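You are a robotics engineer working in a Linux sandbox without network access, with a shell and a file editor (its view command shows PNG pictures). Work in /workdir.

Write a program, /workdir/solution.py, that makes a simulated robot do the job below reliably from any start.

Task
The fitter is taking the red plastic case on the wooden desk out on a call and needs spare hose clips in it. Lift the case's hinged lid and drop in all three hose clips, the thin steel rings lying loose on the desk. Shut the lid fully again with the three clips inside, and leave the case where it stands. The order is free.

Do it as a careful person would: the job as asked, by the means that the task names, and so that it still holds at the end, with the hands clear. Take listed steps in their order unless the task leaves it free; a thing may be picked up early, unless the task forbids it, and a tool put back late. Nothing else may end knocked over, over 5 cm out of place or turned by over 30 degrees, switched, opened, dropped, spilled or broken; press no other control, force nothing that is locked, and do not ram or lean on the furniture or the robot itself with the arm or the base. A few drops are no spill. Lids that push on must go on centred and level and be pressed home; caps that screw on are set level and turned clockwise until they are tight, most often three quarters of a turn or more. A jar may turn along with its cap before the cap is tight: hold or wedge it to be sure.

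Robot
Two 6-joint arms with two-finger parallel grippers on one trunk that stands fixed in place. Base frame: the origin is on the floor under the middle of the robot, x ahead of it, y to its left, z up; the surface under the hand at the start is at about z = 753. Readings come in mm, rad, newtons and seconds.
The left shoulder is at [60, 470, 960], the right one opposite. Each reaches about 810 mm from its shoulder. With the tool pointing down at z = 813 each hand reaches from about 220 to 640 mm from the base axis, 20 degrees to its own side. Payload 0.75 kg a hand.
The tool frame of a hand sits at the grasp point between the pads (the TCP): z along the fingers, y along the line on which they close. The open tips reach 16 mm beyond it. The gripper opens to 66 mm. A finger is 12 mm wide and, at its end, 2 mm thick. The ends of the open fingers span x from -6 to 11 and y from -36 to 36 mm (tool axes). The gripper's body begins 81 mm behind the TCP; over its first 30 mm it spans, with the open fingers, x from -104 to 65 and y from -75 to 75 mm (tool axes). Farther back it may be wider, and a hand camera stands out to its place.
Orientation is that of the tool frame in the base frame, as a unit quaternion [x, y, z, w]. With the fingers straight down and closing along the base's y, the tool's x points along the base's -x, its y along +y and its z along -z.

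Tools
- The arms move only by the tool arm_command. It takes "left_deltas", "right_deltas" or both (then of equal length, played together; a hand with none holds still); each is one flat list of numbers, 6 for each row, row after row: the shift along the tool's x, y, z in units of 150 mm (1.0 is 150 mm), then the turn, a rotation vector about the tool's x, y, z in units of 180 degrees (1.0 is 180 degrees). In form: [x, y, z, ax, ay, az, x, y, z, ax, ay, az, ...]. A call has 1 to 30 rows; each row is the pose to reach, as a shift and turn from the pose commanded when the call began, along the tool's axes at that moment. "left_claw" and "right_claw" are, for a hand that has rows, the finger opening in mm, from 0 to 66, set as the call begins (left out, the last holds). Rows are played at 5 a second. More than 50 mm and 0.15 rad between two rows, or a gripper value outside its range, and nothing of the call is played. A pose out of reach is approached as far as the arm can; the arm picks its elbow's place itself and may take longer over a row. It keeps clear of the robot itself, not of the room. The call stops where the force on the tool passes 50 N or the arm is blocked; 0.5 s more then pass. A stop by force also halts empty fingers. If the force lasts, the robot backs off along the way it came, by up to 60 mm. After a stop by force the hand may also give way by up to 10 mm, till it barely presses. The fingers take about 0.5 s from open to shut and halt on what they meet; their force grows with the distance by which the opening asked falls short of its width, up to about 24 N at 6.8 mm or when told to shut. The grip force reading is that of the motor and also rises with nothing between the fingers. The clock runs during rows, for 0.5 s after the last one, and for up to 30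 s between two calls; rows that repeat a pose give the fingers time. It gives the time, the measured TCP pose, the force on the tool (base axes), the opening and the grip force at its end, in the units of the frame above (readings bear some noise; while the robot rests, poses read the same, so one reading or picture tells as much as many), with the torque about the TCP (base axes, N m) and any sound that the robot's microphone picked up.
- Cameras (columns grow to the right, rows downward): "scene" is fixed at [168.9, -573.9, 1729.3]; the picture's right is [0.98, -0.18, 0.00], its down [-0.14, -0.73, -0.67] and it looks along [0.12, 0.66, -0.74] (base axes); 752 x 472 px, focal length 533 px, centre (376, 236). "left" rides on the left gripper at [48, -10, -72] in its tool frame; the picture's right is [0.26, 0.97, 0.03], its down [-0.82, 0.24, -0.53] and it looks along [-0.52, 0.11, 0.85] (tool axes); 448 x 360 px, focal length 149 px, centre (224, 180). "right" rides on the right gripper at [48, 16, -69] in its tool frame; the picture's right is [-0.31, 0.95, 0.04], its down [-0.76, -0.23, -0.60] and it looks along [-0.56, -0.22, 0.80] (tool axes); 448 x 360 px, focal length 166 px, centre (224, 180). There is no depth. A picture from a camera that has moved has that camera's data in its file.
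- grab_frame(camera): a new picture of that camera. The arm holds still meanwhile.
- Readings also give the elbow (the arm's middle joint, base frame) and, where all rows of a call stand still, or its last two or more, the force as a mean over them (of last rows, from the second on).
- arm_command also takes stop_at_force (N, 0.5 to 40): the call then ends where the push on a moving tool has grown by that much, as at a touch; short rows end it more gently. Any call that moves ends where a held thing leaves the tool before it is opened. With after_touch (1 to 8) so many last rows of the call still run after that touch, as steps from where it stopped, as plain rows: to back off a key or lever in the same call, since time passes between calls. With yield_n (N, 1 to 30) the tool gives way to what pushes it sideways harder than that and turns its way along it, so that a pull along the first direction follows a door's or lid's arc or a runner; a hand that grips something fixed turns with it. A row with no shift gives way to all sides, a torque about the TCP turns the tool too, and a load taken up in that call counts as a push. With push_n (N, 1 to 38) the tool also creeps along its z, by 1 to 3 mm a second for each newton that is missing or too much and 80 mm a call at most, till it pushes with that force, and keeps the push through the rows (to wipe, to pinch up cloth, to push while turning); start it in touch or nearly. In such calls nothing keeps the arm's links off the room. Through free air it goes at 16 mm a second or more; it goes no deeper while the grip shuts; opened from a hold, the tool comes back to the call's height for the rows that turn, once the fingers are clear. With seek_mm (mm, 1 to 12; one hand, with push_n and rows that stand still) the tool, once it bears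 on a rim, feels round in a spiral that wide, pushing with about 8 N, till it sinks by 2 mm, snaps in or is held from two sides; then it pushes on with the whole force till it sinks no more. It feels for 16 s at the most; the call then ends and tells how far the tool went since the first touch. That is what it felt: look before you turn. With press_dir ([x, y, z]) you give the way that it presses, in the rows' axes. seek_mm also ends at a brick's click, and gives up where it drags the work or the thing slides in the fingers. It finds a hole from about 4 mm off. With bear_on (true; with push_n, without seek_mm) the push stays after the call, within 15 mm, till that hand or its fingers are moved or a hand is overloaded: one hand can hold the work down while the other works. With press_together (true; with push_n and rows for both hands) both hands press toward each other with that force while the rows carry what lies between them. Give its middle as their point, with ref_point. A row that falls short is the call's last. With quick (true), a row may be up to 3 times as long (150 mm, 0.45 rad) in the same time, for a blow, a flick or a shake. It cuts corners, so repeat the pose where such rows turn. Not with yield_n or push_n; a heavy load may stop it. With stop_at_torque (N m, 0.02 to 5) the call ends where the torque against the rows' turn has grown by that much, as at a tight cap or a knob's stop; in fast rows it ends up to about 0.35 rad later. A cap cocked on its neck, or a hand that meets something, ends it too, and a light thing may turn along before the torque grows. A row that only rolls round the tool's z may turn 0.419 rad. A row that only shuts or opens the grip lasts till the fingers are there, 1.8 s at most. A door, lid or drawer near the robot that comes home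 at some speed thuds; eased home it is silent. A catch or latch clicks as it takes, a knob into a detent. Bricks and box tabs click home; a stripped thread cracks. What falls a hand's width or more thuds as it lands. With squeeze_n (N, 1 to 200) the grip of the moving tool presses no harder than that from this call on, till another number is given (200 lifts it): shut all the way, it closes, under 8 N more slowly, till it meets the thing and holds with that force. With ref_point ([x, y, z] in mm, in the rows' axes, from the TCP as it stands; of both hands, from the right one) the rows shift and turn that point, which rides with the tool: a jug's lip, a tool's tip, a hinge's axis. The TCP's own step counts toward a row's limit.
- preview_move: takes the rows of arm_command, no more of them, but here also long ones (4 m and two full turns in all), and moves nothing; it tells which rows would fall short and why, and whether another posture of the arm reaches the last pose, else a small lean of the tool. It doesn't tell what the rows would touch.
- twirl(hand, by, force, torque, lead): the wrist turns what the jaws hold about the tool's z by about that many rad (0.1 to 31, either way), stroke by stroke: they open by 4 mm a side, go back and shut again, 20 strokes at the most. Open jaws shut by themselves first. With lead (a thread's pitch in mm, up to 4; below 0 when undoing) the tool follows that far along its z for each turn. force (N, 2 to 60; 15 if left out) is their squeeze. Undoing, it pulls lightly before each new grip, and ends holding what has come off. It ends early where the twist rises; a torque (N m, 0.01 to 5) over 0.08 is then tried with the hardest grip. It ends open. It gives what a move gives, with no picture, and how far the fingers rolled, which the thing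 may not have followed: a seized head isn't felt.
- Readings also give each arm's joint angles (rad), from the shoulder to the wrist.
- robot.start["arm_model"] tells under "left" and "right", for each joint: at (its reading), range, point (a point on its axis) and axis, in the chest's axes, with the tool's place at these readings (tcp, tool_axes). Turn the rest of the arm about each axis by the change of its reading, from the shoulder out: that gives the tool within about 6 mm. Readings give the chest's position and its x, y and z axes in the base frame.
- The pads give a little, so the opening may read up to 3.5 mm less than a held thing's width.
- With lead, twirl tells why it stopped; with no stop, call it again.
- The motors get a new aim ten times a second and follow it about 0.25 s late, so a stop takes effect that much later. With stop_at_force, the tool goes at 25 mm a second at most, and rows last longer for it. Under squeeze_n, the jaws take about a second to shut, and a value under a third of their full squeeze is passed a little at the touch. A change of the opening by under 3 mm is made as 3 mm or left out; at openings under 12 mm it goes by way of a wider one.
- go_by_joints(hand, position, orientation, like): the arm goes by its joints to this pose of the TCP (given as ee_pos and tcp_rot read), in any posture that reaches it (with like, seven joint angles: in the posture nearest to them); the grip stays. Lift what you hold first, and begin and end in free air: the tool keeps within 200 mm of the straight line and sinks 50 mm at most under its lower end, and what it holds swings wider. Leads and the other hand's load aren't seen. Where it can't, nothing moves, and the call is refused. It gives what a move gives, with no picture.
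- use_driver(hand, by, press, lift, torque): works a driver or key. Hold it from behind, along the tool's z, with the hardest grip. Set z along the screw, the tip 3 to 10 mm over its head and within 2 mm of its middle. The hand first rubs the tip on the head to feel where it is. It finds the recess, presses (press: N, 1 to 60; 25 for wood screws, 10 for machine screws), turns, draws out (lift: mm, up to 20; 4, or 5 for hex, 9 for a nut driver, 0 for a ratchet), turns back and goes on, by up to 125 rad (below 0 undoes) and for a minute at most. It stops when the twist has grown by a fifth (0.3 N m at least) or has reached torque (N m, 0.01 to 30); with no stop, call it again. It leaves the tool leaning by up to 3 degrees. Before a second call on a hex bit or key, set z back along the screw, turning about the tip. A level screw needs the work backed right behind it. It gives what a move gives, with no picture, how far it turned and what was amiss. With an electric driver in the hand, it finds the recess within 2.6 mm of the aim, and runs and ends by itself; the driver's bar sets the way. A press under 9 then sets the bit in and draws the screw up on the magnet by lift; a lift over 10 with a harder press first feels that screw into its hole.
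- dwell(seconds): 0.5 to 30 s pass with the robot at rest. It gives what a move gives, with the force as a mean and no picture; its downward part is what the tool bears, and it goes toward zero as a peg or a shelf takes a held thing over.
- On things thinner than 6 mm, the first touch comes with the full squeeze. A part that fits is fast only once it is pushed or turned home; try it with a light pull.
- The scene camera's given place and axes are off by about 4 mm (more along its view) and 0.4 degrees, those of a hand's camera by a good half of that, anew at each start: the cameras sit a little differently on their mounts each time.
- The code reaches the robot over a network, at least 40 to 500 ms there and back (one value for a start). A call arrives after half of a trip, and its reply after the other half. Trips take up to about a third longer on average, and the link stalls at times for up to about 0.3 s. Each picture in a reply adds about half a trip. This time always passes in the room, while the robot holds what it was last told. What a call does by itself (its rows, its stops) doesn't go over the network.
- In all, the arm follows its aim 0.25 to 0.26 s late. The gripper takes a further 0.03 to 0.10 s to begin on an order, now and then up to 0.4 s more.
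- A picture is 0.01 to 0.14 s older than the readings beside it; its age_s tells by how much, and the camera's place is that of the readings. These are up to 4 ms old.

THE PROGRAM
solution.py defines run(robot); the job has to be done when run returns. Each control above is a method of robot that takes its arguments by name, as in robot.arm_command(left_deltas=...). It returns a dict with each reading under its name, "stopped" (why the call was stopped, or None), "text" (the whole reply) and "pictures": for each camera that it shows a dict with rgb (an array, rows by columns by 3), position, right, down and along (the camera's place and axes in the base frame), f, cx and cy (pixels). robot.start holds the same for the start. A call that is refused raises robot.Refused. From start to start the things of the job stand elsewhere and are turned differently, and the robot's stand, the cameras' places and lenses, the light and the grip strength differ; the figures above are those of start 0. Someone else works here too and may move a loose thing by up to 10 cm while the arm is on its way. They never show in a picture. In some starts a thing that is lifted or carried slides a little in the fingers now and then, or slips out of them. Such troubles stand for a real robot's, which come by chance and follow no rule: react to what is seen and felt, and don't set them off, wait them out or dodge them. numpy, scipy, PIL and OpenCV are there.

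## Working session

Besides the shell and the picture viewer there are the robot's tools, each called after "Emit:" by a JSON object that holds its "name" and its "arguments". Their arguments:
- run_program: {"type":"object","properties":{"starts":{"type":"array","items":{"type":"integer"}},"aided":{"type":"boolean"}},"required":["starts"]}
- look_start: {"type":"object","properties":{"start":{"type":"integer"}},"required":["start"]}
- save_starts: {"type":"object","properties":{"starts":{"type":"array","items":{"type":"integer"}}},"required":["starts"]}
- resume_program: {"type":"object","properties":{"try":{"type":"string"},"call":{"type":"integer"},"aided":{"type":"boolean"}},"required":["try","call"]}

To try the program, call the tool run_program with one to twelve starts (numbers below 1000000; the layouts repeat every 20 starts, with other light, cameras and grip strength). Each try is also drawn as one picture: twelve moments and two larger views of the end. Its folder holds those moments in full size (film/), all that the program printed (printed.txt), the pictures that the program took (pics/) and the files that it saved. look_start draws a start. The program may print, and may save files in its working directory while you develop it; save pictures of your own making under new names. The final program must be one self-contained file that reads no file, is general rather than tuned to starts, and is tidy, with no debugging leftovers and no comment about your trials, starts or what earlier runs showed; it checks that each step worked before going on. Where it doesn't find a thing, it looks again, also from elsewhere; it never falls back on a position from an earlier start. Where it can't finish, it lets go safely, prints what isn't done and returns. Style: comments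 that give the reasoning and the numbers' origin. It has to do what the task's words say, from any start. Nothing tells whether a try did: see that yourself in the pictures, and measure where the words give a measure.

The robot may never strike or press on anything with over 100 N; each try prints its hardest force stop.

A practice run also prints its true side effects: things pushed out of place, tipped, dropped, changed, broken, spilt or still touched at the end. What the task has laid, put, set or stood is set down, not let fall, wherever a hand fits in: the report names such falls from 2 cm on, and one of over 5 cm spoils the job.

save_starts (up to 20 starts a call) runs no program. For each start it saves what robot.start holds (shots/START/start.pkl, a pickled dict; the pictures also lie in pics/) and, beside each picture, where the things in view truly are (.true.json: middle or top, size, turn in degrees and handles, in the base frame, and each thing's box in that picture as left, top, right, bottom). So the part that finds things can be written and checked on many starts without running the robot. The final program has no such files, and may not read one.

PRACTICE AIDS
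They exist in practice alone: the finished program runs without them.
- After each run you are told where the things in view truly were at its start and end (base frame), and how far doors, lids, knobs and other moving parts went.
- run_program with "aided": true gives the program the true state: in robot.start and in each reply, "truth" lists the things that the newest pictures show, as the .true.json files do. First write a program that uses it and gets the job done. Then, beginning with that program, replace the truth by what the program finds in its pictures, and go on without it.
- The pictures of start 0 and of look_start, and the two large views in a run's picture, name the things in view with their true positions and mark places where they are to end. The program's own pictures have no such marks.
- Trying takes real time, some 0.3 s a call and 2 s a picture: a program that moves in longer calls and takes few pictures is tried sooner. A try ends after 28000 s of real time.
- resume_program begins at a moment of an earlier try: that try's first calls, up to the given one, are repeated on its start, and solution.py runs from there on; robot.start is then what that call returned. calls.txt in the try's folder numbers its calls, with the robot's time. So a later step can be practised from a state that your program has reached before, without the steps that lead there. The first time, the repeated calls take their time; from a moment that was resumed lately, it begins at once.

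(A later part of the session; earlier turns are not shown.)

Emit:
{"name": "run_program", "arguments": {"starts": [6,2,7,1], "aided": true}}

```text
start 6: the program ran to its end; ended at 72 s after 34 calls; force stops 0; side effects: none; picture: runs/010_start6/film.png
truly, at the start (base frame, mm): tool case lid middle [466.0, 40.0, 829.0], turned to -0.0 degrees (shut 0.0, open 60.0); hose clip middle [383.0, -311.0, 755.0], turned 157.0 degrees; hose clip middle [320.0, 237.0, 755.0], turned 25.0 degrees; hose clip middle [517.0, -170.0, 755.0], turned 106.0 degrees
truly, at the end (base frame, mm): tool case lid middle [466.0, 40.0, 829.0], turned to -0.0 degrees (shut 0.0, open 60.0); hose clip middle [383.0, -311.0, 755.0], turned 157.0 degrees; hose clip middle [320.0, 237.0, 755.0], turned 25.0 degrees; hose clip middle [517.0, -170.0, 755.0], turned 106.0 degrees
truly, parts that move: tool case lid turns from 0 (shut) to 60 (open) degrees: -0 at the start, -0 to -0 on the way, -0 at the end
HOOK left 0 40 -10
        true [0. 0. 0. 0.] 0 | fit [ 1.3 -1.  -6.7] [-1.7  0.3 -1.6 -0.6] share 0.67 tip [-4.8  1.4  5.8]
        true [0. 0. 0. 0.] 0 | fit [-13.6 -10.9 -13.8] [-4.1  1.8 -3.2 -0.6] share 0.90 tip [-20.6  -7.6 -15. ]
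in err [-29.3  63.   22.6] lead [  43.4  -46.2 -232.2] F [-2.6, 11.7, 5.6]
        true [0. 0. 0. 0.] 0 | fit [-4.6 -8.  -2.1] [-3.1 -0.5 -3.1 -0.4] share 0.98 tip [ -7.6  67.9 -21.9]
lift 6 err [ 66.2  34.5 236.4] lead [ -63.2  -39.6 -216.9] F [-10.7, 19.1, -10.4]
        true [0. 0. 0. 0.] 0 | fit [-3.6 -9.   0.4] [-1.6 -3.2  0.1 -0.6] share 0.98 tip [ 76.9  32.5 247.7]
SEG 14 10 30 -5
lift 14 err [101.2  41.1 259.3] lead [ -98.2  -44.4 -239.4] F [1.2, -1.9, 4.8]
        true [0. 0. 0. 0.] 0 | fit [-3.6 -9.2  0.3] [-0.9 -3.2  1.  -0.6] share 0.98 tip [118.6  38.4 312. ]
SEG 28 0 60 8
lift 28 err [ 63.9  26.  191.8] lead [ -61.7  -24.5 -172.4] F [-2.8, 6.5, -1.2]
        true [0. 0. 0. 0.] 0 | fit [-5.9 -8.2  4.2] [-1.4 -3.3  0.5 -1.1] share 1.00 tip [129.5  25.1 368.4]
SEG 42 0 85 24
lift 42 err [ 53.8  29.4 191.1] lead [ -52.6  -27.4 -170. ] F [1.0, -4.9, 4.9]
        true [0. 0. 0. 0.] [] | fit [-5.9 -8.2  4.2] [-1.4 -3.3  0.5 -1.1] share 0.00 tip [172.5  28.3 424.1]
SEG 55 0 85 16
lift 55 err [ 11.3  25.3 171.1] lead [ -10.9  -21.8 -154.1] F [-2.9, 6.4, -2.3]
        true [0. 0. 0. 0.] [] | fit [-5.9 -8.2  4.2] [-1.4 -3.3  0.5 -1.1] share 0.00 tip [193.4  25.5 461. ]
        true [0. 0. 0. 0.] [] | fit [-5.9 -8.2  4.2] [-1.4 -3.3  0.5 -1.1] share 0.00 tip [193.9  25.8 460.6]
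        true [0. 0. 0. 0.] [] | fit [-5.9 -8.2  4.2] [-1.4 -3.3  0.5 -1.1] share 0.00 tip [193.9  25.8 460.6]

start 2: the program ran to its end; ended at 73 s after 33 calls; force stops 0; side effects: none; picture: runs/010_start2/film.png
truly, at the start (base frame, mm): tool case lid middle [490.0, -46.0, 824.0], turned to -0.0 degrees (shut 0.0, open 60.0); hose clip middle [302.0, -221.0, 750.0], turned 46.0 degrees; hose clip middle [519.0, 290.0, 750.0], turned 109.0 degrees; hose clip middle [346.0, -393.0, 750.0], turned 71.0 degrees
truly, at the end (base frame, mm): tool case lid middle [490.0, -46.0, 824.0], turned to -0.0 degrees (shut 0.0, open 60.0); hose clip middle [302.0, -221.0, 750.0], turned 46.0 degrees; hose clip middle [519.0, 290.0, 750.0], turned 109.0 degrees; hose clip middle [346.0, -393.0, 750.0], turned 71.0 degrees
truly, parts that move: tool case lid turns from 0 (shut) to 60 (open) degrees: -0 at the start, -0 to -0 on the way, -0 at the end
HOOK right 0 35 -6
        true [0. 0. 0. 0.] 0 | fit [  3.3 -10.1  -2.3] [ 2.4  3.3 -6.   0.3] share 1.00 tip [-3.8 -9.9 -3.6]
        true [0. 0. 0. 0.] 0 | fit [  2.7 -12.7  -2.5] [ 2.9  2.7 -5.1  0.3] share 0.97 tip [ -4.6  -8.  -20.7]
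in err [-34.3 -93.1  52.3] lead [  33.1  -19.1 -385.6] F [-0.6, 0.3, 4.9]
        true [0. 0. 0. 0.] 0 | fit [  2.4 -12.7  -2.7] [ 2.2  2.8 -6.2  0.2] share 1.00 tip [-15.8 -97.4 -26. ]
lift 6 err [ 98.2 -87.7 328.8] lead [ -96.6   94.8 -305.7] F [-5.0, -7.6, -3.0]
        true [0. 0. 0. 0.] 0 | fit [ -0.9 -10.1  -7.7] [ 3.2  2.1 -2.2 -0.7] share 1.00 tip [108.8 -72.7 316. ]
SEG 14 20 30 4
lift 14 err [ 55.1 -37.6 228.6] lead [ -53.6   38.5 -211.3] F [-0.7, 1.1, -8.6]
        true [0. 0. 0. 0.] 0 | fit [ 2.1 -6.7 -4.7] [ 3.   4.1 -3.4 -0.6] share 1.00 tip [ 71.  -27.6 263.8]
SEG 28 20 65 7
lift 28 err [ 60.6 -55.5 235.6] lead [ -58.3   53.7 -215.3] F [-8.4, -11.0, -9.2]
        true [0. 0. 0. 0.] [] | fit [-1.2 -9.9 -8.1] [ 3.7  2.6 -1.6 -0.6] share 1.00 tip [116.1 -52.  388.6]
SEG 42 0 85 17
lift 42 err [ 26.7 -40.6 183.2] lead [ -24.5   40.  -182.3] F [-3.5, -6.3, -2.1]
        true [0. 0. 0. 0.] [] | fit [-0.6 -6.7 -8.3] [ 3.7  2.1 -0.7 -0. ] share 1.00 tip [139.3 -31.4 414. ]
SEG 55 0 85 38
lift 55 err [-16.2 -23.3 149.1] lead [  18.5   23.9 -148.5] F [-3.2, -6.0, -2.6]
        true [0. 0. 0. 0.] [] | fit [-0.6 -6.7 -8.3] [ 3.7  2.1 -0.7 -0. ] share 0.00 tip [159.1 -23.1 438.1]
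        true [0. 0. 0. 0.] [] | fit [-0.6 -6.7 -8.3] [ 3.7  2.1 -0.7 -0. ] share 0.00 tip [159.1 -23.5 438. ]
        true [0. 0. 0. 0.] [] | fit [-0.6 -6.7 -8.3] [ 3.7  2.1 -0.7 -0. ] share 0.00 tip [159.1 -23.5 438. ]

start 7: the program crashed; ended at 49 s after 26 calls; force stops 1, the hardest at 50 N; side effects: tool case was pushed out of place; tool case lid is still touched; picture: runs/010_start7/film.png
truly, at the start (base frame, mm): tool case lid middle [494.0, 46.0, 831.0], turned to -0.0 degrees (shut 0.0, open 60.0); hose clip middle [417.0, -229.0, 756.0], turned 68.0 degrees; hose clip middle [496.0, 212.0, 756.0], turned 104.0 degrees; hose clip middle [495.0, -169.0, 756.0], turned -32.0 degrees
truly, at the end (base frame, mm): tool case lid middle [553.0, 42.0, 831.0], turned to -0.0 degrees (shut 0.0, open 60.0); hose clip middle [417.0, -229.0, 756.0], turned 68.0 degrees; hose clip middle [496.0, 212.0, 756.0], turned 104.0 degrees; hose clip middle [495.0, -169.0, 756.0], turned -32.0 degrees; threading die middle [442.0, -34.0, 762.0], turned -90.0 degrees; red tool case middle [554.0, 42.0, 779.0], turned -88.0 degrees
truly, parts that move: tool case lid turns from 0 (shut) to 60 (open) degrees: -0 at the start, -0 to 0.1 on the way, -0 at the end
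-3.7  8.1] [-1.   0.3 -0.2  0.3] share 1.00 tip [-13.1  -0.5   1.8]
        true [0. 0. 0. 0.] 0 | fit [-8.7 -4.9  6.7] [-0.9 -0.3 -0.4  0.3] share 1.00 tip [ -4.7  -0.3 -57.3]
in err [ 1.2 -0.2  2. ] lead [ -7.7   0.3 -11.1] F [-4.3, 0.7, 11.0]
        true [3. 0. 0. 0.] 0 | fit [-10.8  -5.    6.1] [-0.7 -0.6 -0.3  0.3] share 1.00 tip [ 10.3  -0.2 -57.3]
lift 6 err [-2.   4.2 -7.6] lead [ 5.8 -9.4 27.9] F [-4.7, 1.6, -18.2]
        true [16.   2.  -0.3  0.1] 0 | fit [-22.5  -6.7   6.9] [-0.8 -0.1  0.2  0.2] share 1.00 tip [-3.9  3.4 -3.4]
SEG 14 0 70 21
lift 14 err [3.4 3.8 3. ] lead [-5.2 -1.4 -6.8] F [0.9, 0.9, 5.4]
        true [33.   3.4 -0.8  0. ] 0 | fit [-40.9 -11.9   7.2] [-1.3 -0.3  0.3  0.3] share 0.83 tip [ 7.9 -0.7 81.1]
SEG 28 0 85 18
lift 28 err [2.5 2.6 8.2] lead [-0.5 -1.6 13.4] F [-0.5, -1.3, -9.5]
        true [36.   2.9 -0.6  0. ] 0 | fit [-41.  -12.1   7.1] [-1.4 -0.2  0.5  0.3] share 1.00 tip [ 61.8   2.8 174.9]
SEG 42 0 85 23
lift 42 err [ -38.5    5.  -132.9] lead [ 39.1  -2.1 154.9] F [-3.0, 2.1, -9.8]
        true [36.   2.9 -0.6  0. ] 0 | fit [-39.9 -12.7   6.4] [-1.5 -0.2  0.4  0.8] share 0.94 tip [ 74.4   5.8 103.4]
SEG 55 0 85 36
lift 55 err [ -45.1    1.1 -212.2] lead [ 47.6  -1.8 211.6] F [-8.0, 7.5, -4.7]
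        true [54.   2.5 -0.5  0. ] 0 | fit [-39.9 -12.7   6.4] [-1.5 -0.2  0.4  0.8] share 0.00 tip [129.6   2.8  81.2]
   >> 26 stops so far: 1, the hardest at 50 N
   >> 26 stopped in row 4 (left hand): the force on the tool passed its limit at 50 N (the readings are from after the stop); the commanded pose is now the measured one
Traceback (most recent call last):
  File "solution.py", line 503, in run
    A.move([(A.p+gap,R),(A.p+gap+back,R)],step=15); look(); rb.dwell(seconds=10); look()
    ~~~~~~^^^^^^^^^^^^^^^^^^^^^^^^^^^^^^^^^^^^^^^^
  File "solution.py", line 334, in move
    self.send(commands[first:first + 30], claw, **options)
    ~~~~~~~~~^^^^^^^^^^^^^^^^^^^^^^^^^^^^^^^^^^^^^^^^^^^^^
  File "solution.py", line 347, in send
    raise GiveUp(f"the {self.name} arm was stopped: {reply['stopped']}")
<run_path>.GiveUp: the left arm was stopped: stopped in row 4 (left hand): the force on the tool passed its limit at 50 N (the readings are from after the stop); the commanded pose is now the measured one

start 1: the program crashed; ended at 31 s after 23 calls; force stops 1, the hardest at 50 N; side effects: tool case was pushed out of place; tool case is still touched; tool case lid is still touched; picture: runs/010_start1/film.png
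truly, at the start (base frame, mm): tool case lid middle [557.0, -49.0, 827.0], turned to -0.0 degrees (shut 0.0, open 60.0); hose clip middle [356.0, -373.0, 752.0], turned -177.0 degrees; hose clip middle [426.0, 232.0, 752.0], turned -13.0 degrees; hose clip middle [519.0, -263.0, 752.0], turned -112.0 degrees
truly, at the end (base frame, mm): tool case lid middle [622.0, -39.0, 839.0], turned to 3.6 degrees (shut 0.0, open 60.0); hose clip middle [356.0, -373.0, 752.0], turned -177.0 degrees; hose clip middle [426.0, 232.0, 752.0], turned -13.0 degrees; hose clip middle [519.0, -263.0, 752.0], turned -112.0 degrees; threading die middle [515.0, 42.0, 759.0], turned -101.0 degrees; red tool case middle [621.0, -39.0, 776.0], turned -96.0 degrees; threading die middle [630.0, 32.0, 759.0], turned -100.0 degrees
truly, parts that move: tool case lid turns from 0 (shut) to 60 (open) degrees: -0 at the start, -0 to 12.7 on the way, 3.6 at the end
.3  1.2  3.6] [ 1.7 -0.1 -1.5  0.2] share 0.93 tip [-8.4 -2.5 27.9]
        true [0. 0. 0. 0.] 0 | fit [-1.8 -2.   2.8] [ 2.  -0.6  0.   0.2] share 1.00 tip [ -6.8  -1.5 -32.2]
in err [ 0.  -0.3  0.1] lead [-3.1  6.9 18.9] F [4.7, 16.7, -9.7]
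        true [0. 0. 0. 0.] 0 | fit [-1.7 -1.8  2.4] [ 2.  -0.9 -0.   0.4] share 1.00 tip [ 11.3  -0.  -31.8]
lift 6 err [-2.4 -3.8 -8.9] lead [ 4.6  2.9 26.7] F [2.3, 13.4, -13.3]
        true [ 0.5 -0.4  0.1  4.8] 0 | fit [-1.5  3.6  2.3] [ 1.3 -0.9 -1.9 -0.3] share 0.70 tip [ 9.2  0.8 14.5]
SEG 14 0 85 21
lift 14 err [ 0.6 -4.2 -9.9] lead [ 1.6  4.2 10.4] F [-5.3, -17.8, 3.5]
        true [ 0.6 -0.1  0.  12.6] 0 | fit [-7.9  2.9  4.1] [-4.4 -1.2  0.8 -0.1] share 0.18 tip [18.5 -4.9 74.4]
SEG 28 0 70 9
lift 28 err [ -40.9    1.  -133.7] lead [ 42.6  -0.7 156.6] F [-3.2, -16.2, 8.0]
        true [ 0.6 -0.4  0.1  7. ] 0 | fit [ 9.9 -6.5  4.2] [ 3.4  0.9 -2.5 -0.7] share 0.42 tip [ 36.8 -10.5  36.8]
SEG 42 0 85 46
lift 42 err [ -61.9   -8.2 -201. ] lead [ 62.6   5.2 226.9] F [-1.5, 15.2, -14.3]
        true [13.3 -1.3  0.4  7.7] 0 | fit [25.9  1.4 -1.1] [ 3.3  4.4 -2.7 -0.9] share 0.27 tip [66.9 -3.6 36.4]
SEG 55 0 85 49
lift 55 err [ -40.8    4.5 -236.2] lead [ 43.2  -3.8 235.8] F [-10.1, -9.9, -3.0]
        true [62.6  0.9  0.4 12.7] 0 | fit [25.9  1.4 -1.1] [ 3.3  4.4 -2.7 -0.9] share 0.00 tip [134.1   1.5  61.3]
   >> 23 stops so far: 1, the hardest at 50 N
   >> 23 stopped in row 5 (right hand): the force on the tool passed its limit at 50 N (the readings are from after the stop); the commanded pose is now the measured one
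Traceback (most recent call last):
  File "solution.py", line 503, in run
    A.move([(A.p+gap,R),(A.p+gap+back,R)],step=15); look(); rb.dwell(seconds=10); look()
    ~~~~~~^^^^^^^^^^^^^^^^^^^^^^^^^^^^^^^^^^^^^^^^
  File "solution.py", line 334, in move
    self.send(commands[first:first + 30], claw, **options)
    ~~~~~~~~~^^^^^^^^^^^^^^^^^^^^^^^^^^^^^^^^^^^^^^^^^^^^^
  File "solution.py", line 347, in send
    raise GiveUp(f"the {self.name} arm was stopped: {reply['stopped']}")
<run_path>.GiveUp: the right arm was stopped: stopped in row 5 (right hand): the force on the tool passed its limit at 50 N (the readings are from after the stop); the commanded pose is now the measured one
```

```bash
cd /workdir && ls -la . src dev runs | head -80 && cat src/a_geom.py src/b_case.py
```

```text
.:
total 56
drwxr-xr-x  8 agent agent  4096 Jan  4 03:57 .
drwxr-xr-x 22 root  root   4096 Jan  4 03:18 ..
drwxr-xr-x  2 agent agent  4096 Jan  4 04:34 dev
drwxr-xr-x  2 agent agent  4096 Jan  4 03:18 pics
drwxr-xr-x 15 agent agent  4096 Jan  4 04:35 runs
drwxr-xr-x 30 agent agent  4096 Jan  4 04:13 shots
-rw-r--r--  1 agent agent 23593 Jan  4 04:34 solution.py
drwxr-xr-x  2 agent agent  4096 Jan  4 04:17 src
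drwxr-xr-x  3 agent agent  4096 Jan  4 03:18 start0

dev:
total 15476
drwxr-xr-x 2 agent agent    4096 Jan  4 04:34 .
drwxr-xr-x 8 agent agent    4096 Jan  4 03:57 ..
-rw-r--r-- 1 agent agent     570 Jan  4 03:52 a2.py
-rw-r--r-- 1 agent agent    1752 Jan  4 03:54 a3.py
-rw-r--r-- 1 agent agent    1093 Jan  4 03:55 a4.py
-rw-r--r-- 1 agent agent     647 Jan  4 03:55 a5.py
-rw-r--r-- 1 agent agent     702 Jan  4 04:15 a6.py
-rw-r--r-- 1 agent agent    2592 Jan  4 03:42 base.py
-rw-r--r-- 1 agent agent     701 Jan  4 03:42 e1.py
-rw-r--r-- 1 agent agent    1580 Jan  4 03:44 e2.py
-rw-r--r-- 1 agent agent    1785 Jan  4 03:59 e3.py
-rw-r--r-- 1 agent agent     855 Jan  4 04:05 e4.py
-rw-r--r-- 1 agent agent     608 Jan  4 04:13 e5.py
-rw-r--r-- 1 agent agent    3365 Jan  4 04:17 e6.py
-rw-r--r-- 1 agent agent    3201 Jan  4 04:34 e7.py
-rw-r--r-- 1 agent agent    1120 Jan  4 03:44 kin.py
-rw-r--r-- 1 agent agent 1159972 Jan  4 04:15 m.png
-rw-r--r-- 1 agent agent 1250320 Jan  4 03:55 m2.png
-rw-r--r-- 1 agent agent     672 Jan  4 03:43 mont.py
-rw-r--r-- 1 agent agent    1157 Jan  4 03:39 sheet.py
-rw-r--r-- 1 agent agent 2352429 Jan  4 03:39 sheet0.png
-rw-r--r-- 1 agent agent 2366525 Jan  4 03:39 sheet12.png
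-rw-r--r-- 1 agent agent 2521136 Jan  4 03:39 sheet16.png
-rw-r--r-- 1 agent agent 2381996 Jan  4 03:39 sheet4.png
-rw-r--r-- 1 agent agent 2371072 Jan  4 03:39 sheet8.png
-rw-r--r-- 1 agent agent      57 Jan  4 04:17 sum.sh
-rw-r--r-- 1 agent agent     510 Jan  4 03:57 t1.py
-rw-r--r-- 1 agent agent     596 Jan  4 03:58 t2.py
-rw-r--r-- 1 agent agent    1233 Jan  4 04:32 t3.py
-rw-r--r-- 1 agent agent    1745 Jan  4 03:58 tr.py
-rw-r--r-- 1 agent agent     950 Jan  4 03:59 wrap.py
-rw-r--r-- 1 agent agent 1323009 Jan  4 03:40 z.png
-rw-r--r-- 1 agent agent    1032 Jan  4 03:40 zoom.py

runs:
total 60
drwxr-xr-x 15 agent agent 4096 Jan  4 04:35 .
drwxr-xr-x  8 agent agent 4096 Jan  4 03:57 ..
drwxr-xr-x  3 agent agent 4096 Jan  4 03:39 002_start1
drwxr-xr-x  4 agent agent 4096 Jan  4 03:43 003_start1
drwxr-xr-x  4 agent agent 4096 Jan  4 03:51 004_start1
drwxr-xr-x  4 agent agent 4096 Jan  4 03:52 004_start6
drwxr-xr-x  4 agent agent 4096 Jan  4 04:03 005_start1
drwxr-xr-x  4 agent agent 4096 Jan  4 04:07 006_start6
drwxr-xr-x  4 agent agent 4096 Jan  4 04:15 008_start11
drwxr-xr-x  4 agent agent 4096 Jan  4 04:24 009_start1
drwxr-xr-x  4 agent agent 4096 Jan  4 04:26 009_start6
drwxr-xr-x  4 agent agent 4096 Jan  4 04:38 010_start1
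drwxr-xr-x  4 agent agent 4096 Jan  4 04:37 010_start2
drwxr-xr-x  4 agent agent 4096 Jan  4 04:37 010_start6
drwxr-xr-x  4 agent agent 4096 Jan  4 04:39 010_start7

src:
total 32
drwxr-xr-x 2 agent agent 4096 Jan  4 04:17 .
drwxr-xr-x 8 agent agent 4096 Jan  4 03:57 ..
-rw-r--r-- 1 agent agent 3626 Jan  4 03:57 a_geom.py
-rw-r--r-- 1 agent agent 7593 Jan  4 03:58 b_case.py
-rw-r--r-- 1 agent agent 5648 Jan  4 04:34 d_arm.py
-rw-r--r-- 1 agent agent 2575 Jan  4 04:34 e_room.py
import copy

import cv2
import numpy as np
from scipy.ndimage import map_coordinates
from scipy.optimize import least_squares
from scipy.spatial.transform import Rotation

UP = np.array([0.0, 0.0, 1.0])
rad = np.radians


class GiveUp(Exception):
    """A step cannot be done; the message says which."""


# ---------------------------------------------------------------- geometry

def unit(v):
    v = np.asarray(v, float)
    return v / np.linalg.norm(v, axis=-1, keepdims=True)


def turn(vector):
    """Rotation matrix of a rotation vector."""
    return cv2.Rodrigues(np.asarray(vector, float))[0]


def rotvec(matrix):
    return Rotation.from_matrix(matrix).as_rotvec()


def rot_y(angle):
    return turn([0, angle, 0])


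def rot_z(angle):
    return turn([0, 0, angle])


def heading(angle):
    return np.array([np.cos(angle), np.sin(angle), 0.0])


def tool_frame(lean_to, lean, yaw):
    """Fingers down with the camera looking towards `yaw`, then swung by `lean`
    so that they point towards the compass direction `lean_to`."""
    return turn(lean * np.cross(heading(lean_to), UP)) @ rot_z(yaw) @ rot_y(np.pi)


def box_corners(xs, ys, zs):
    return np.array([[x, y, z] for x in xs for y in ys for z in zs], float)


class View:
    """A picture with its camera; a hand's view also knows the hand's pose and opening."""

    def __init__(self, picture, hand=None):
        self.rgb = np.asarray(picture["rgb"])[..., :3].astype(np.float32)
        self.origin = np.array(picture["position"], float)
        self.axes = np.column_stack([picture[k] for k in ("right", "down", "along")])
        self.f = picture["f"]
        self.centre = np.array([picture["cx"], picture["cy"]]) - 0.5
        self.tcp, self.tool, self.opening = hand or (None, None, None)

    def moved(self, error):
        """The same view with the hand shifted by error[:3] and turned by error[3:] about the TCP."""
        other, R = copy.copy(self), turn(error[3:6])
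        other.tcp = self.tcp + error[:3]
        other.origin = other.tcp + R @ (self.origin - self.tcp)
        other.axes, other.tool = R @ self.axes, R @ self.tool
        return other

    def project(self, points):
        c = (np.asarray(points) - self.origin) @ self.axes
        return self.centre + self.f * c[..., :2] / np.maximum(c[..., 2:], 1.0)

    def rays(self, pixels):
        d = (np.asarray(pixels, float) - self.centre) / self.f
        return np.concatenate([d, np.ones_like(d[..., :1])], -1) @ self.axes.T

    def on_plane(self, pixels, z):
        d = self.rays(pixels)
        return self.origin + d * (z - self.origin[2]) / np.minimum(d[..., 2:], -1e-3)

    def shows(self, pixels):
        """Which pixels lie in the picture and are not covered by the hand's own fingers."""
        h, w = self.rgb.shape[:2]
        u, v = pixels[..., 0], pixels[..., 1]
        free = (u > 1) & (u < w - 2) & (v > 1) & (v < h - 2)
        if self.tcp is None:
            return free
        eye, d = (self.origin - self.tcp) @ self.tool, self.rays(pixels) @ self.tool
        # A finger is a wedge that ends 16 mm past the TCP and grows towards its root;
        # each ray is tested where it crosses the finger's near and far face.
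        for face in (8.0, -6.0):
            hit = eye + d * (face - eye[0]) / np.minimum(d[..., :1], -1e-3)
            back, out = 20 - hit[..., 2], np.abs(hit[..., 1]) - self.opening / 2
            free &= ~((back > 0) & (out > -5 - 0.08 * back) & (out < 6 + 1.2 * back))
        return free


def sample(image, pixels):
    return map_coordinates(image, [pixels[..., 1], pixels[..., 0]], order=1, mode="nearest")


# ---------------------------------------------------------------- the case

def redness(rgb):
    """About 0 on grey and black, 0.1 to 0.25 on the wood, 0.3 to 0.7 on the red plastic."""
    r, g = rgb[..., 0], rgb[..., 1]
    return (r - g) / (r + g + 30)


class Case:
    """Place, size and lid angle of the case.

    Its own frame starts on the desk under its middle, x towards the hinge, y to the left.
    The lid's frame starts on the hinge.  The proportions are measured off pictures of the
    case and given in case lengths, since only its overall size varies.
    """
    HALF_WIDTH, RIM, HINGE, LID_TOP, ROUND = 0.324, 0.161, 0.166, 0.110, 0.04
    TAB_FRONT, TAB_UNDER, TAB_TOP, TAB_HALF = -1.06, 0.009, 0.037, 0.0875
    BASE = box_corners((-0.5, 0.5), (-HALF_WIDTH, HALF_WIDTH), (0, RIM))
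    TAB = box_corners((TAB_FRONT, -1), (-TAB_HALF, TAB_HALF), (TAB_UNDER, TAB_TOP))
    LABEL = box_corners((-0.79, -0.21), (-0.2025, 0.2025), (LID_TOP,))
    LID = (box_corners((ROUND - 1, -ROUND), (ROUND - HALF_WIDTH, HALF_WIDTH - ROUND),
                       (ROUND, LID_TOP - ROUND))[:, None]
           + ROUND * unit(box_corners(*[(-1, -0.4, 0.4, 1)] * 3))).reshape(-1, 3)

    def __init__(self, values):
        self.values = np.array(values, float)
        self.origin = self.values[:3]
        self.desk, self.yaw, self.length, self.angle = self.values[2:]
        self.axes = rot_z(self.yaw)
        self.hinge = self.base([0.5, 0, self.HINGE])
        self.lid_axes = self.axes @ rot_y(self.angle)

    def with_angle(self, angle):
        return Case([*self.values[:5], angle])

    def base(self, points):
        return self.origin + self.length * np.asarray(points, float) @ self.axes.T

    def lid(self, points):
        return self.hinge + self.length * np.asarray(points, float) @ self.lid_axes.T

    def place(self, points, on_lid):
        return np.where(on_lid[:, None], self.lid(points), self.base(points))

    def outline(self, view):
        """Points where red plastic borders on something else in this view: in their part's frame,
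        whether that is the lid, and the picture direction from red to not red."""
        eye = (view.origin - self.hinge) @ self.lid_axes / self.length
        parts = {"base": (self.BASE, False), "lid": (self.LID, True), "tab": (self.TAB, True)}
        if eye[2] > self.LID_TOP + 0.08:
            parts["label"] = (self.LABEL, True)
        hulls = {}
        for name, (corners, on_lid) in parts.items():
            px = view.project(self.lid(corners) if on_lid else self.base(corners))
            order = cv2.convexHull(px.astype(np.float32), returnPoints=False)[:, 0]
            hulls[name] = corners[order], px[order]

        def covered(name, px):
            a = hulls[name][1]
            e, d = np.roll(a, -1, 0) - a, px[:, None] - a
            return (e[:, 0] * d[..., 1] - e[:, 1] * d[..., 0] >= 0).all(1)

        found = []
        for name, (corners, px) in hulls.items():
            on_lid, dark = parts[name][1], name in ("tab", "label")
            if name == "tab" and eye[0] > -0.98:
                continue
            for i in range(len(px)):
                edge = px[i] - px[i - 1]
                n = min(int(np.linalg.norm(edge) / (2 if name == "tab" else 5)), 40)
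                if n == 0:
                    continue
                t = (np.arange(n)[:, None] + 0.5) / n
                points = corners[i - 1] + t * (corners[i] - corners[i - 1])
                normal = unit([edge[1], -edge[0]])
                beyond = view.project(self.lid(points) if on_lid else self.base(points)) + 2 * normal
                red = covered("base", beyond) | covered("lid", beyond)
                keep = red if dark else ~red & ~covered("tab", beyond - 3 * normal)
                found += [(p, on_lid, -normal if dark else normal) for p in points[keep]]
        return tuple(np.array(column) for column in zip(*found))


def fit_outline(model, values, spread, searches=(12, 7, 4, 2.5)):
    """Fit model(values) -> (case, view) to the edges of the red plastic.

    `spread` is how far each value is expected to be off, `searches` how many pixels to either side
    each round looks.  Returns the values and the share of the outline that lies on a true edge.
    """
    prior = values = np.array(values, float)
    spread = np.array(spread, float)
    red = cv2.GaussianBlur(redness(model(values)[1].rgb), (0, 0), 0.8)
    share = 0.0
    for search in searches:
        case, view = model(values)
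        points, on_lid, normals = case.outline(view)
        px = view.project(case.place(points, on_lid))
        steps = np.arange(-search - 1, search + 1.1, 0.5)
        lines = px[:, None] + steps[:, None] * normals[:, None]
        profile, free = sample(red, lines), view.shows(lines)
        drop = (profile[:, :-4] - profile[:, 4:]) * (free[:, :-4] & free[:, 4:])
        best = np.argmax(drop * (1 - 0.5 * (steps[2:-2] / search) ** 2), axis=1)
        near = np.abs(np.arange(drop.shape[1]) - best[:, None]) <= 3
        # Redness picks the edge; the plain colour step places it without a bias to the dark side.
        colour = np.stack([sample(view.rgb[..., k], lines) for k in range(3)], -1)
        weight = (((colour[:, 1:-3] - colour[:, 3:-1]) ** 2).sum(-1) + 1) * near
        offset = (weight * steps[2:-2]).sum(1) / weight.sum(1)
        seen = view.shows(px)
        good = seen & (drop[np.arange(len(px)), best] > 0.04)
        if good.sum() < 20:
            return values, 0.0
        target = px + offset[:, None] * normals

        def misses(x):
            c, v = model(prior + x * spread)
            return ((v.project(c.place(points[good], on_lid[good])) - target[good]) * normals[good]).sum(1)

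        def cost(x):
            # Cauchy loss; neighbouring points err together, so each counts for half.
            m, scale = misses(x), search / 4
            return np.r_[0.5 * scale * np.sign(m) * np.sqrt(np.log1p((m / scale) ** 2)), x]

        x = least_squares(cost, (values - prior) / spread, max_nfev=15).x
        values = prior + x * spread
        share = (np.abs(misses(x)) < 1.5).sum() / seen.sum()
    return values, share


def find_case(view, desk):
    """The case in a scene picture, or None: its label is a large hole in a patch of red."""
    red = cv2.GaussianBlur(redness(view.rgb), (0, 0), 1.2)
    guesses = []
    for level in 0.03 * 1.25 ** np.arange(13):
        contours, tree = cv2.findContours((red > level).astype(np.uint8), cv2.RETR_CCOMP,
                                          cv2.CHAIN_APPROX_NONE)
        for contour, links in zip(contours, tree[0] if contours else []):
            if links[3] < 0 or len(contour) < 80:
                continue
            xy = view.on_plane(contour[:, 0], desk + 100)[:, :2].astype(np.float32)
            middle, (a, b), degrees = cv2.minAreaRect(xy)
            if not (160 < max(a, b) < 260 and 110 < min(a, b) < 185
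                    and cv2.contourArea(xy) > 0.75 * a * b):
                continue
            # The tab is on the end that faces the robot.
            yaw = (rad(degrees + (0 if a > b else 90)) + np.pi / 2) % np.pi - np.pi / 2
            if all(np.hypot(*(np.array(middle) - g[:2])) > 20 for g in guesses):
                guesses.append([*middle, desk, yaw, min(a, b) / 0.405])
    fits = [fit_outline(lambda v: (Case(v), view), [*guess, rad(angle)], [30, 30, 4, 0.2, 25, 0.2])
            for guess in guesses for angle in (0, 8, 18)]
    values, share = max(fits, key=lambda fit: fit[1], default=(None, 0))
    return Case(values) if share > 0.55 else None
```

```bash
cd /workdir && cat src/d_arm.py src/e_room.py dev/wrap.py dev/tr.py
```

```text
# ---------------------------------------------------------------- the arms

class Arm:
    """One arm: its kinematics, and moves that make up for the friction in its joints."""
    UPPER, FORE, HAND = 305.9, 300.0, 200.0     # link lengths, as in the robot's arm_model

    def __init__(self, robot, readings, name):
        self.robot, self.readings, self.name = robot, readings, name
        self.side = 1 if name == "left" else -1
        self.shoulder = np.array([60.0, 470.0 * self.side, 960.0])
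        self.aim = (self.p, self.R)     # the pose last commanded; the rows of a call count from it

    @property
    def p(self):
        return np.array(self.readings[self.name + "_ee_pos"], float)

    @property
    def R(self):
        return Rotation.from_quat(self.readings[self.name + "_tcp_rot"]).as_matrix()

    @property
    def opening(self):
        return self.readings[self.name + "_opening"]

    def can_take(self, p, R, slack=0.0):
        """Whether a pose keeps 15 mm short of the straight arm and off the wrist's limits and its
        straight, singular posture.  Plans are made without slack; a slack of 1 uses most of that reserve."""
        stretch, q = np.linalg.norm(p - self.HAND * R[:, 2] - self.shoulder), self.joints(p, R)
        return (170 < stretch < 591 + 12 * slack and 0.35 - 0.2 * slack < q[4] < 2.05 + 0.12 * slack
                and max(abs(q[3]), abs(q[5])) < 2.8 + 0.2 * slack)

    def joints(self, p, R):
        """Waist, shoulder, elbow, forearm roll, wrist pitch and wrist roll, elbow up, zero = upright."""
        x, y, z = p - self.HAND * R[:, 2] - self.shoulder
        a, b = self.UPPER, self.FORE
        d = min(np.sqrt(x * x + y * y + z * z), a + b - 1)
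        waist, slope = np.arctan2(y, x), np.arctan2(np.hypot(x, y), z)
        upper = slope - np.arccos((a * a + d * d - b * b) / (2 * a * d))
        fore = slope + np.arccos((b * b + d * d - a * a) / (2 * b * d))
        M = (rot_z(waist) @ rot_y(fore)).T @ R
        return np.array([waist, upper, fore - upper, np.arctan2(M[1, 2], M[0, 2]),
                         np.arccos(np.clip(M[2, 2], -1, 1)), np.arctan2(M[2, 1], -M[2, 0])])

    def pose(self, q):
        upper = rot_z(q[0]) @ rot_y(q[1])
        fore = upper @ rot_y(q[2])
        R = fore @ rot_z(q[3]) @ rot_y(q[4]) @ rot_z(q[5])
        return self.shoulder + self.UPPER * upper[:, 2] + self.FORE * fore[:, 2] + self.HAND * R[:, 2], R

    def lead_range(self, q):
        """How far (rad) a joint's command has to be ahead for it to move back or forth.
        Measured in free air; the shoulder's share grows with the weight that it lifts."""
        out = (self.UPPER * np.sin(q[1]) + self.FORE * np.sin(q[1] + q[2]) - 400) / 1000
        return (-np.array([0.004, 0.033 + 0.1 * out, 0.009, 0.003, 0.006, 0.004]),
                np.array([0.004, 0.007 - 0.02 * out, 0.009, 0.003, 0.006, 0.004]))

    def move(self, poses, claw=None, step=30.0, fine=False, **options):
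        """Go through the poses on straight lines, `step` mm a row.  A fine move builds on
        whatever lead the joints have now, so that repeating it closes a small gap."""
        q = self.joints(self.p, self.R)
        lead = self.joints(*self.aim) - q
        if not fine:
            lead = np.clip(lead, *self.lead_range(q))
        commands = []
        for pose in subdivide([(self.p, self.R), *poses], step, step / 300):
            change = self.joints(*pose) - q
            if not self.can_take(*pose, slack=1) or np.abs(change).max() > 1:
                raise GiveUp(f"the {self.name} arm cannot follow its path")
            q = q + change
            low, high = self.lead_range(q)
            lead = np.clip(lead + 10 * change, np.minimum(low, lead), np.maximum(high, lead))
            commands.append(self.pose(q + lead))
        commands = subdivide([self.aim, *commands], 48, 0.14)
        commands.append(commands[-1])
        for first in range(0, len(commands), 30):
            self.send(commands[first:first + 30], claw, **options)

    def send(self, commands, claw=None, **options):
        p0, R0 = self.aim
        rows = [np.r_[R0.T @ (p - p0) / 150, rotvec(R0.T @ R) / np.pi] for p, R in commands]
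        options[self.name + "_deltas"] = np.concatenate(rows).tolist()
        if claw is not None:
            options[self.name + "_claw"] = float(claw)
        reply = self.robot.arm_command(**options)
        self.readings.update(reply)
        self.aim = commands[-1]
        if reply["stopped"]:
            self.aim = (self.p, self.R)
            raise GiveUp(f"the {self.name} arm was stopped: {reply['stopped']}")

    def reach(self, p, R, within=1.5, **options):
        """Move to a pose and correct until the readings agree; returns the miss in mm."""
        self.move([(p, R)], **options)
        for _ in range(3):
            if np.linalg.norm(self.p - p) <= within:
                break
            self.move([(p, R)], fine=True)
        return np.linalg.norm(self.p - p)

    def grip(self, opening, **options):
        self.send([self.aim] * 5, opening, **options)

    def look(self):
        picture = self.robot.grab_frame(camera=self.name)["pictures"][self.name]
        return View(picture, (self.p, self.R, self.opening))


def subdivide(poses, step, angle):
    """Poses along straight lines through the given ones, leaving out the first."""
    out = []
    for (pa, Ra), (pb, Rb) in zip(poses, poses[1:]):
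        w = rotvec(Rb @ Ra.T)
        n = int(max(np.linalg.norm(pb - pa) / step, np.linalg.norm(w) / angle)) + 1
        out += [(pa + (pb - pa) * i / n, turn(w * i / n) @ Ra) for i in range(1, n + 1)]
    return out


# ---------------------------------------------------------------- clearance

TIP = np.array([0.0, 0.0, 16.0])    # the finger ends, in the tool frame


def finger_points(opening):
    """The fingers' outer edges, measured off side views: wedges that flare by about 20 degrees."""
    return np.array([[x * (6 + 0.31 * s), y * (opening / 2 + 2 + 0.36 * s), 16 - s]
                     for s in np.arange(0, 66, 4) for x in (-1, 1) for y in (-1, 0, 1)])


BODY_POINTS = np.vstack([
    box_corners((-19, 19), np.linspace(-75, 75, 7), (-78,)),                  # rail
    box_corners((-25, 0, 25), np.linspace(-75, 75, 7), (-104,)),
    box_corners((40, 59), (-24, 0, 24), (-62, -82)),                          # hand camera
    box_corners((-113, -90, -65), (-24, 24), (-92, -115, -140)),              # housing opposite
    [[30 * np.cos(a), 30 * np.sin(a), z] for a in np.arange(8) * np.pi / 4
     for z in np.linspace(-230, -130, 6)]])                                   # motor and wrist


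def box_distance(points, origin, axes, low, high):
    """Distance of the nearest point from a box, negative inside it."""
    local = (points - origin) @ axes
    out = np.maximum(np.asarray(low) - local, local - np.asarray(high))
    return (np.linalg.norm(np.maximum(out, 0), axis=1) + np.minimum(out.max(1), 0)).min()


def lid_distance(points, case):
    L, r = case.length, case.ROUND
    slab = box_distance(points, case.hinge, case.lid_axes, L * np.array([r - 1, r - case.HALF_WIDTH, r]),
                        L * np.array([-r, case.HALF_WIDTH - r, case.LID_TOP - r])) - r * L
    return min(slab, box_distance(points, case.hinge, case.lid_axes, L * case.TAB[0], L * case.TAB[-1]))


def base_distance(points, case):
    return box_distance(points, case.origin, case.axes, case.length * case.BASE[0], case.length * case.BASE[-1])


def clearance(arm, p, R, case):
    """Room in mm round the hand's body and the forearm; very negative if the arm cannot take the pose."""
    if not arm.can_take(p, R):
        return -1000.0
    q = arm.joints(p, R)
    body = p + BODY_POINTS @ R.T
    wrist, elbow = p - arm.HAND * R[:, 2], arm.shoulder + arm.UPPER * (rot_z(q[0]) @ rot_y(q[1]))[:, 2]
    forearm = np.linspace(wrist, elbow, 10)
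    # The robot's own platform, triangulated in scene pictures, reaches to x = 190 and z = 850.
    platform = box_distance(body, 0, np.eye(3), (-200, -600, 805), (190, 600, 850))
    return min(platform, body[:, 2].min() - case.desk, base_distance(body, case),
               lid_distance(body, case), lid_distance(forearm, case) - 38)



import pickle
np.set_printoptions(precision=1, suppress=True, linewidth=170)
class Rec:
    def __init__(s,robot): s.r=robot; s.start=robot.start; s.log=[]; s.Refused=robot.Refused; s.truth=robot.start.get('truth')
    def __getattr__(s,n):
        def f(**kw):
            r=getattr(s.r,n)(**kw); s.log.append((n,kw,r))
            if r.get('truth'): s.truth=r['truth']
            for l in r['text'].split('\n'):
                if not any(l.startswith(k) for k in ('time','left','right','chest','taken','truth')) and l.strip(): print('   >>',len(s.log),l[:200])
            return r
        return f
    def save(s): pickle.dump((s.start,s.log),open('log.pkl','wb'))
def truecase(th):
    l=[t for t in th if 'lid' in t['name']][0]
    H=np.array(l['handles'][0]); P=np.array(l['pivot']); d=P-H
    yaw=np.arctan2(d[1],d[0]); L=np.linalg.norm(d)/1.031
    o=P-heading(yaw)*L/2
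    return Case([o[0],o[1],P[2]-0.166*L,yaw,L,np.radians(l['now'])])
import pickle,json,numpy as np,cv2
from scipy.spatial.transform import Rotation as Rot
np.set_printoptions(precision=2, suppress=True, linewidth=180)
def proj(p,X):
    d=np.asarray(X,float)-p['position']; z=d@p['along']
    return np.stack([p['cx']+p['f']*(d@p['right'])/z,p['cy']+p['f']*(d@p['down'])/z],-1)
def load(s):
    d=pickle.load(open(f'shots/{s}/start.pkl','rb'))
    th=json.load(open(f'shots/{s}/pics/000_scene.true.json'))['things']
    return d,th
def truecase(th):
    l=[t for t in th if 'lid' in t['name']][0]; c=[t for t in th if 'clip' in t['name']]
    H=np.array(l['handles'][0]); P=np.array(l['pivot']); d=P-H
    yaw=np.arctan2(d[1],d[0]); L=np.linalg.norm(d)/1.031
    z0=P[2]-0.166*L
    fw=np.array([np.cos(yaw),np.sin(yaw),0]); o=P-fw*L/2
    return np.array([o[0],o[1],z0,yaw,L,np.radians(l['now'])])
def draw_case(case,view,k=2):
    im=cv2.resize(view.rgb.astype(np.uint8),None,fx=k,fy=k,interpolation=cv2.INTER_CUBIC)
    pts,ol,n=case.outline(view); px=view.project(case.place(pts,ol)); ok=view.shows(px)
    for p,o in zip(px,ok): cv2.circle(im,tuple(np.clip(((p+.5)*k),-1e4,1e4).astype(int)),1,(0,255,0) if o else (0,0,255),-1)
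    return im
def grid(ims,cols,path='dev/m.png'):
    h=max(i.shape[0] for i in ims); w=max(i.shape[1] for i in ims)
    ims=[i if i.ndim==3 else np.dstack([i]*3) for i in ims]
    ims=[np.pad(np.clip(i,0,255).astype(np.uint8),((0,h-i.shape[0]),(0,w-i.shape[1]),(0,0))) for i in ims]
    ims+=[np.zeros_like(ims[0])]*(-len(ims)%cols)
    cv2.imwrite(path,np.vstack([np.hstack(ims[i:i+cols]) for i in range(0,len(ims),cols)])[...,::-1])
def label(im,t):
    im=np.ascontiguousarray(np.clip(im,0,255).astype(np.uint8)); cv2.putText(im,str(t),(3,13),0,0.45,(255,255,0),1); return im
```

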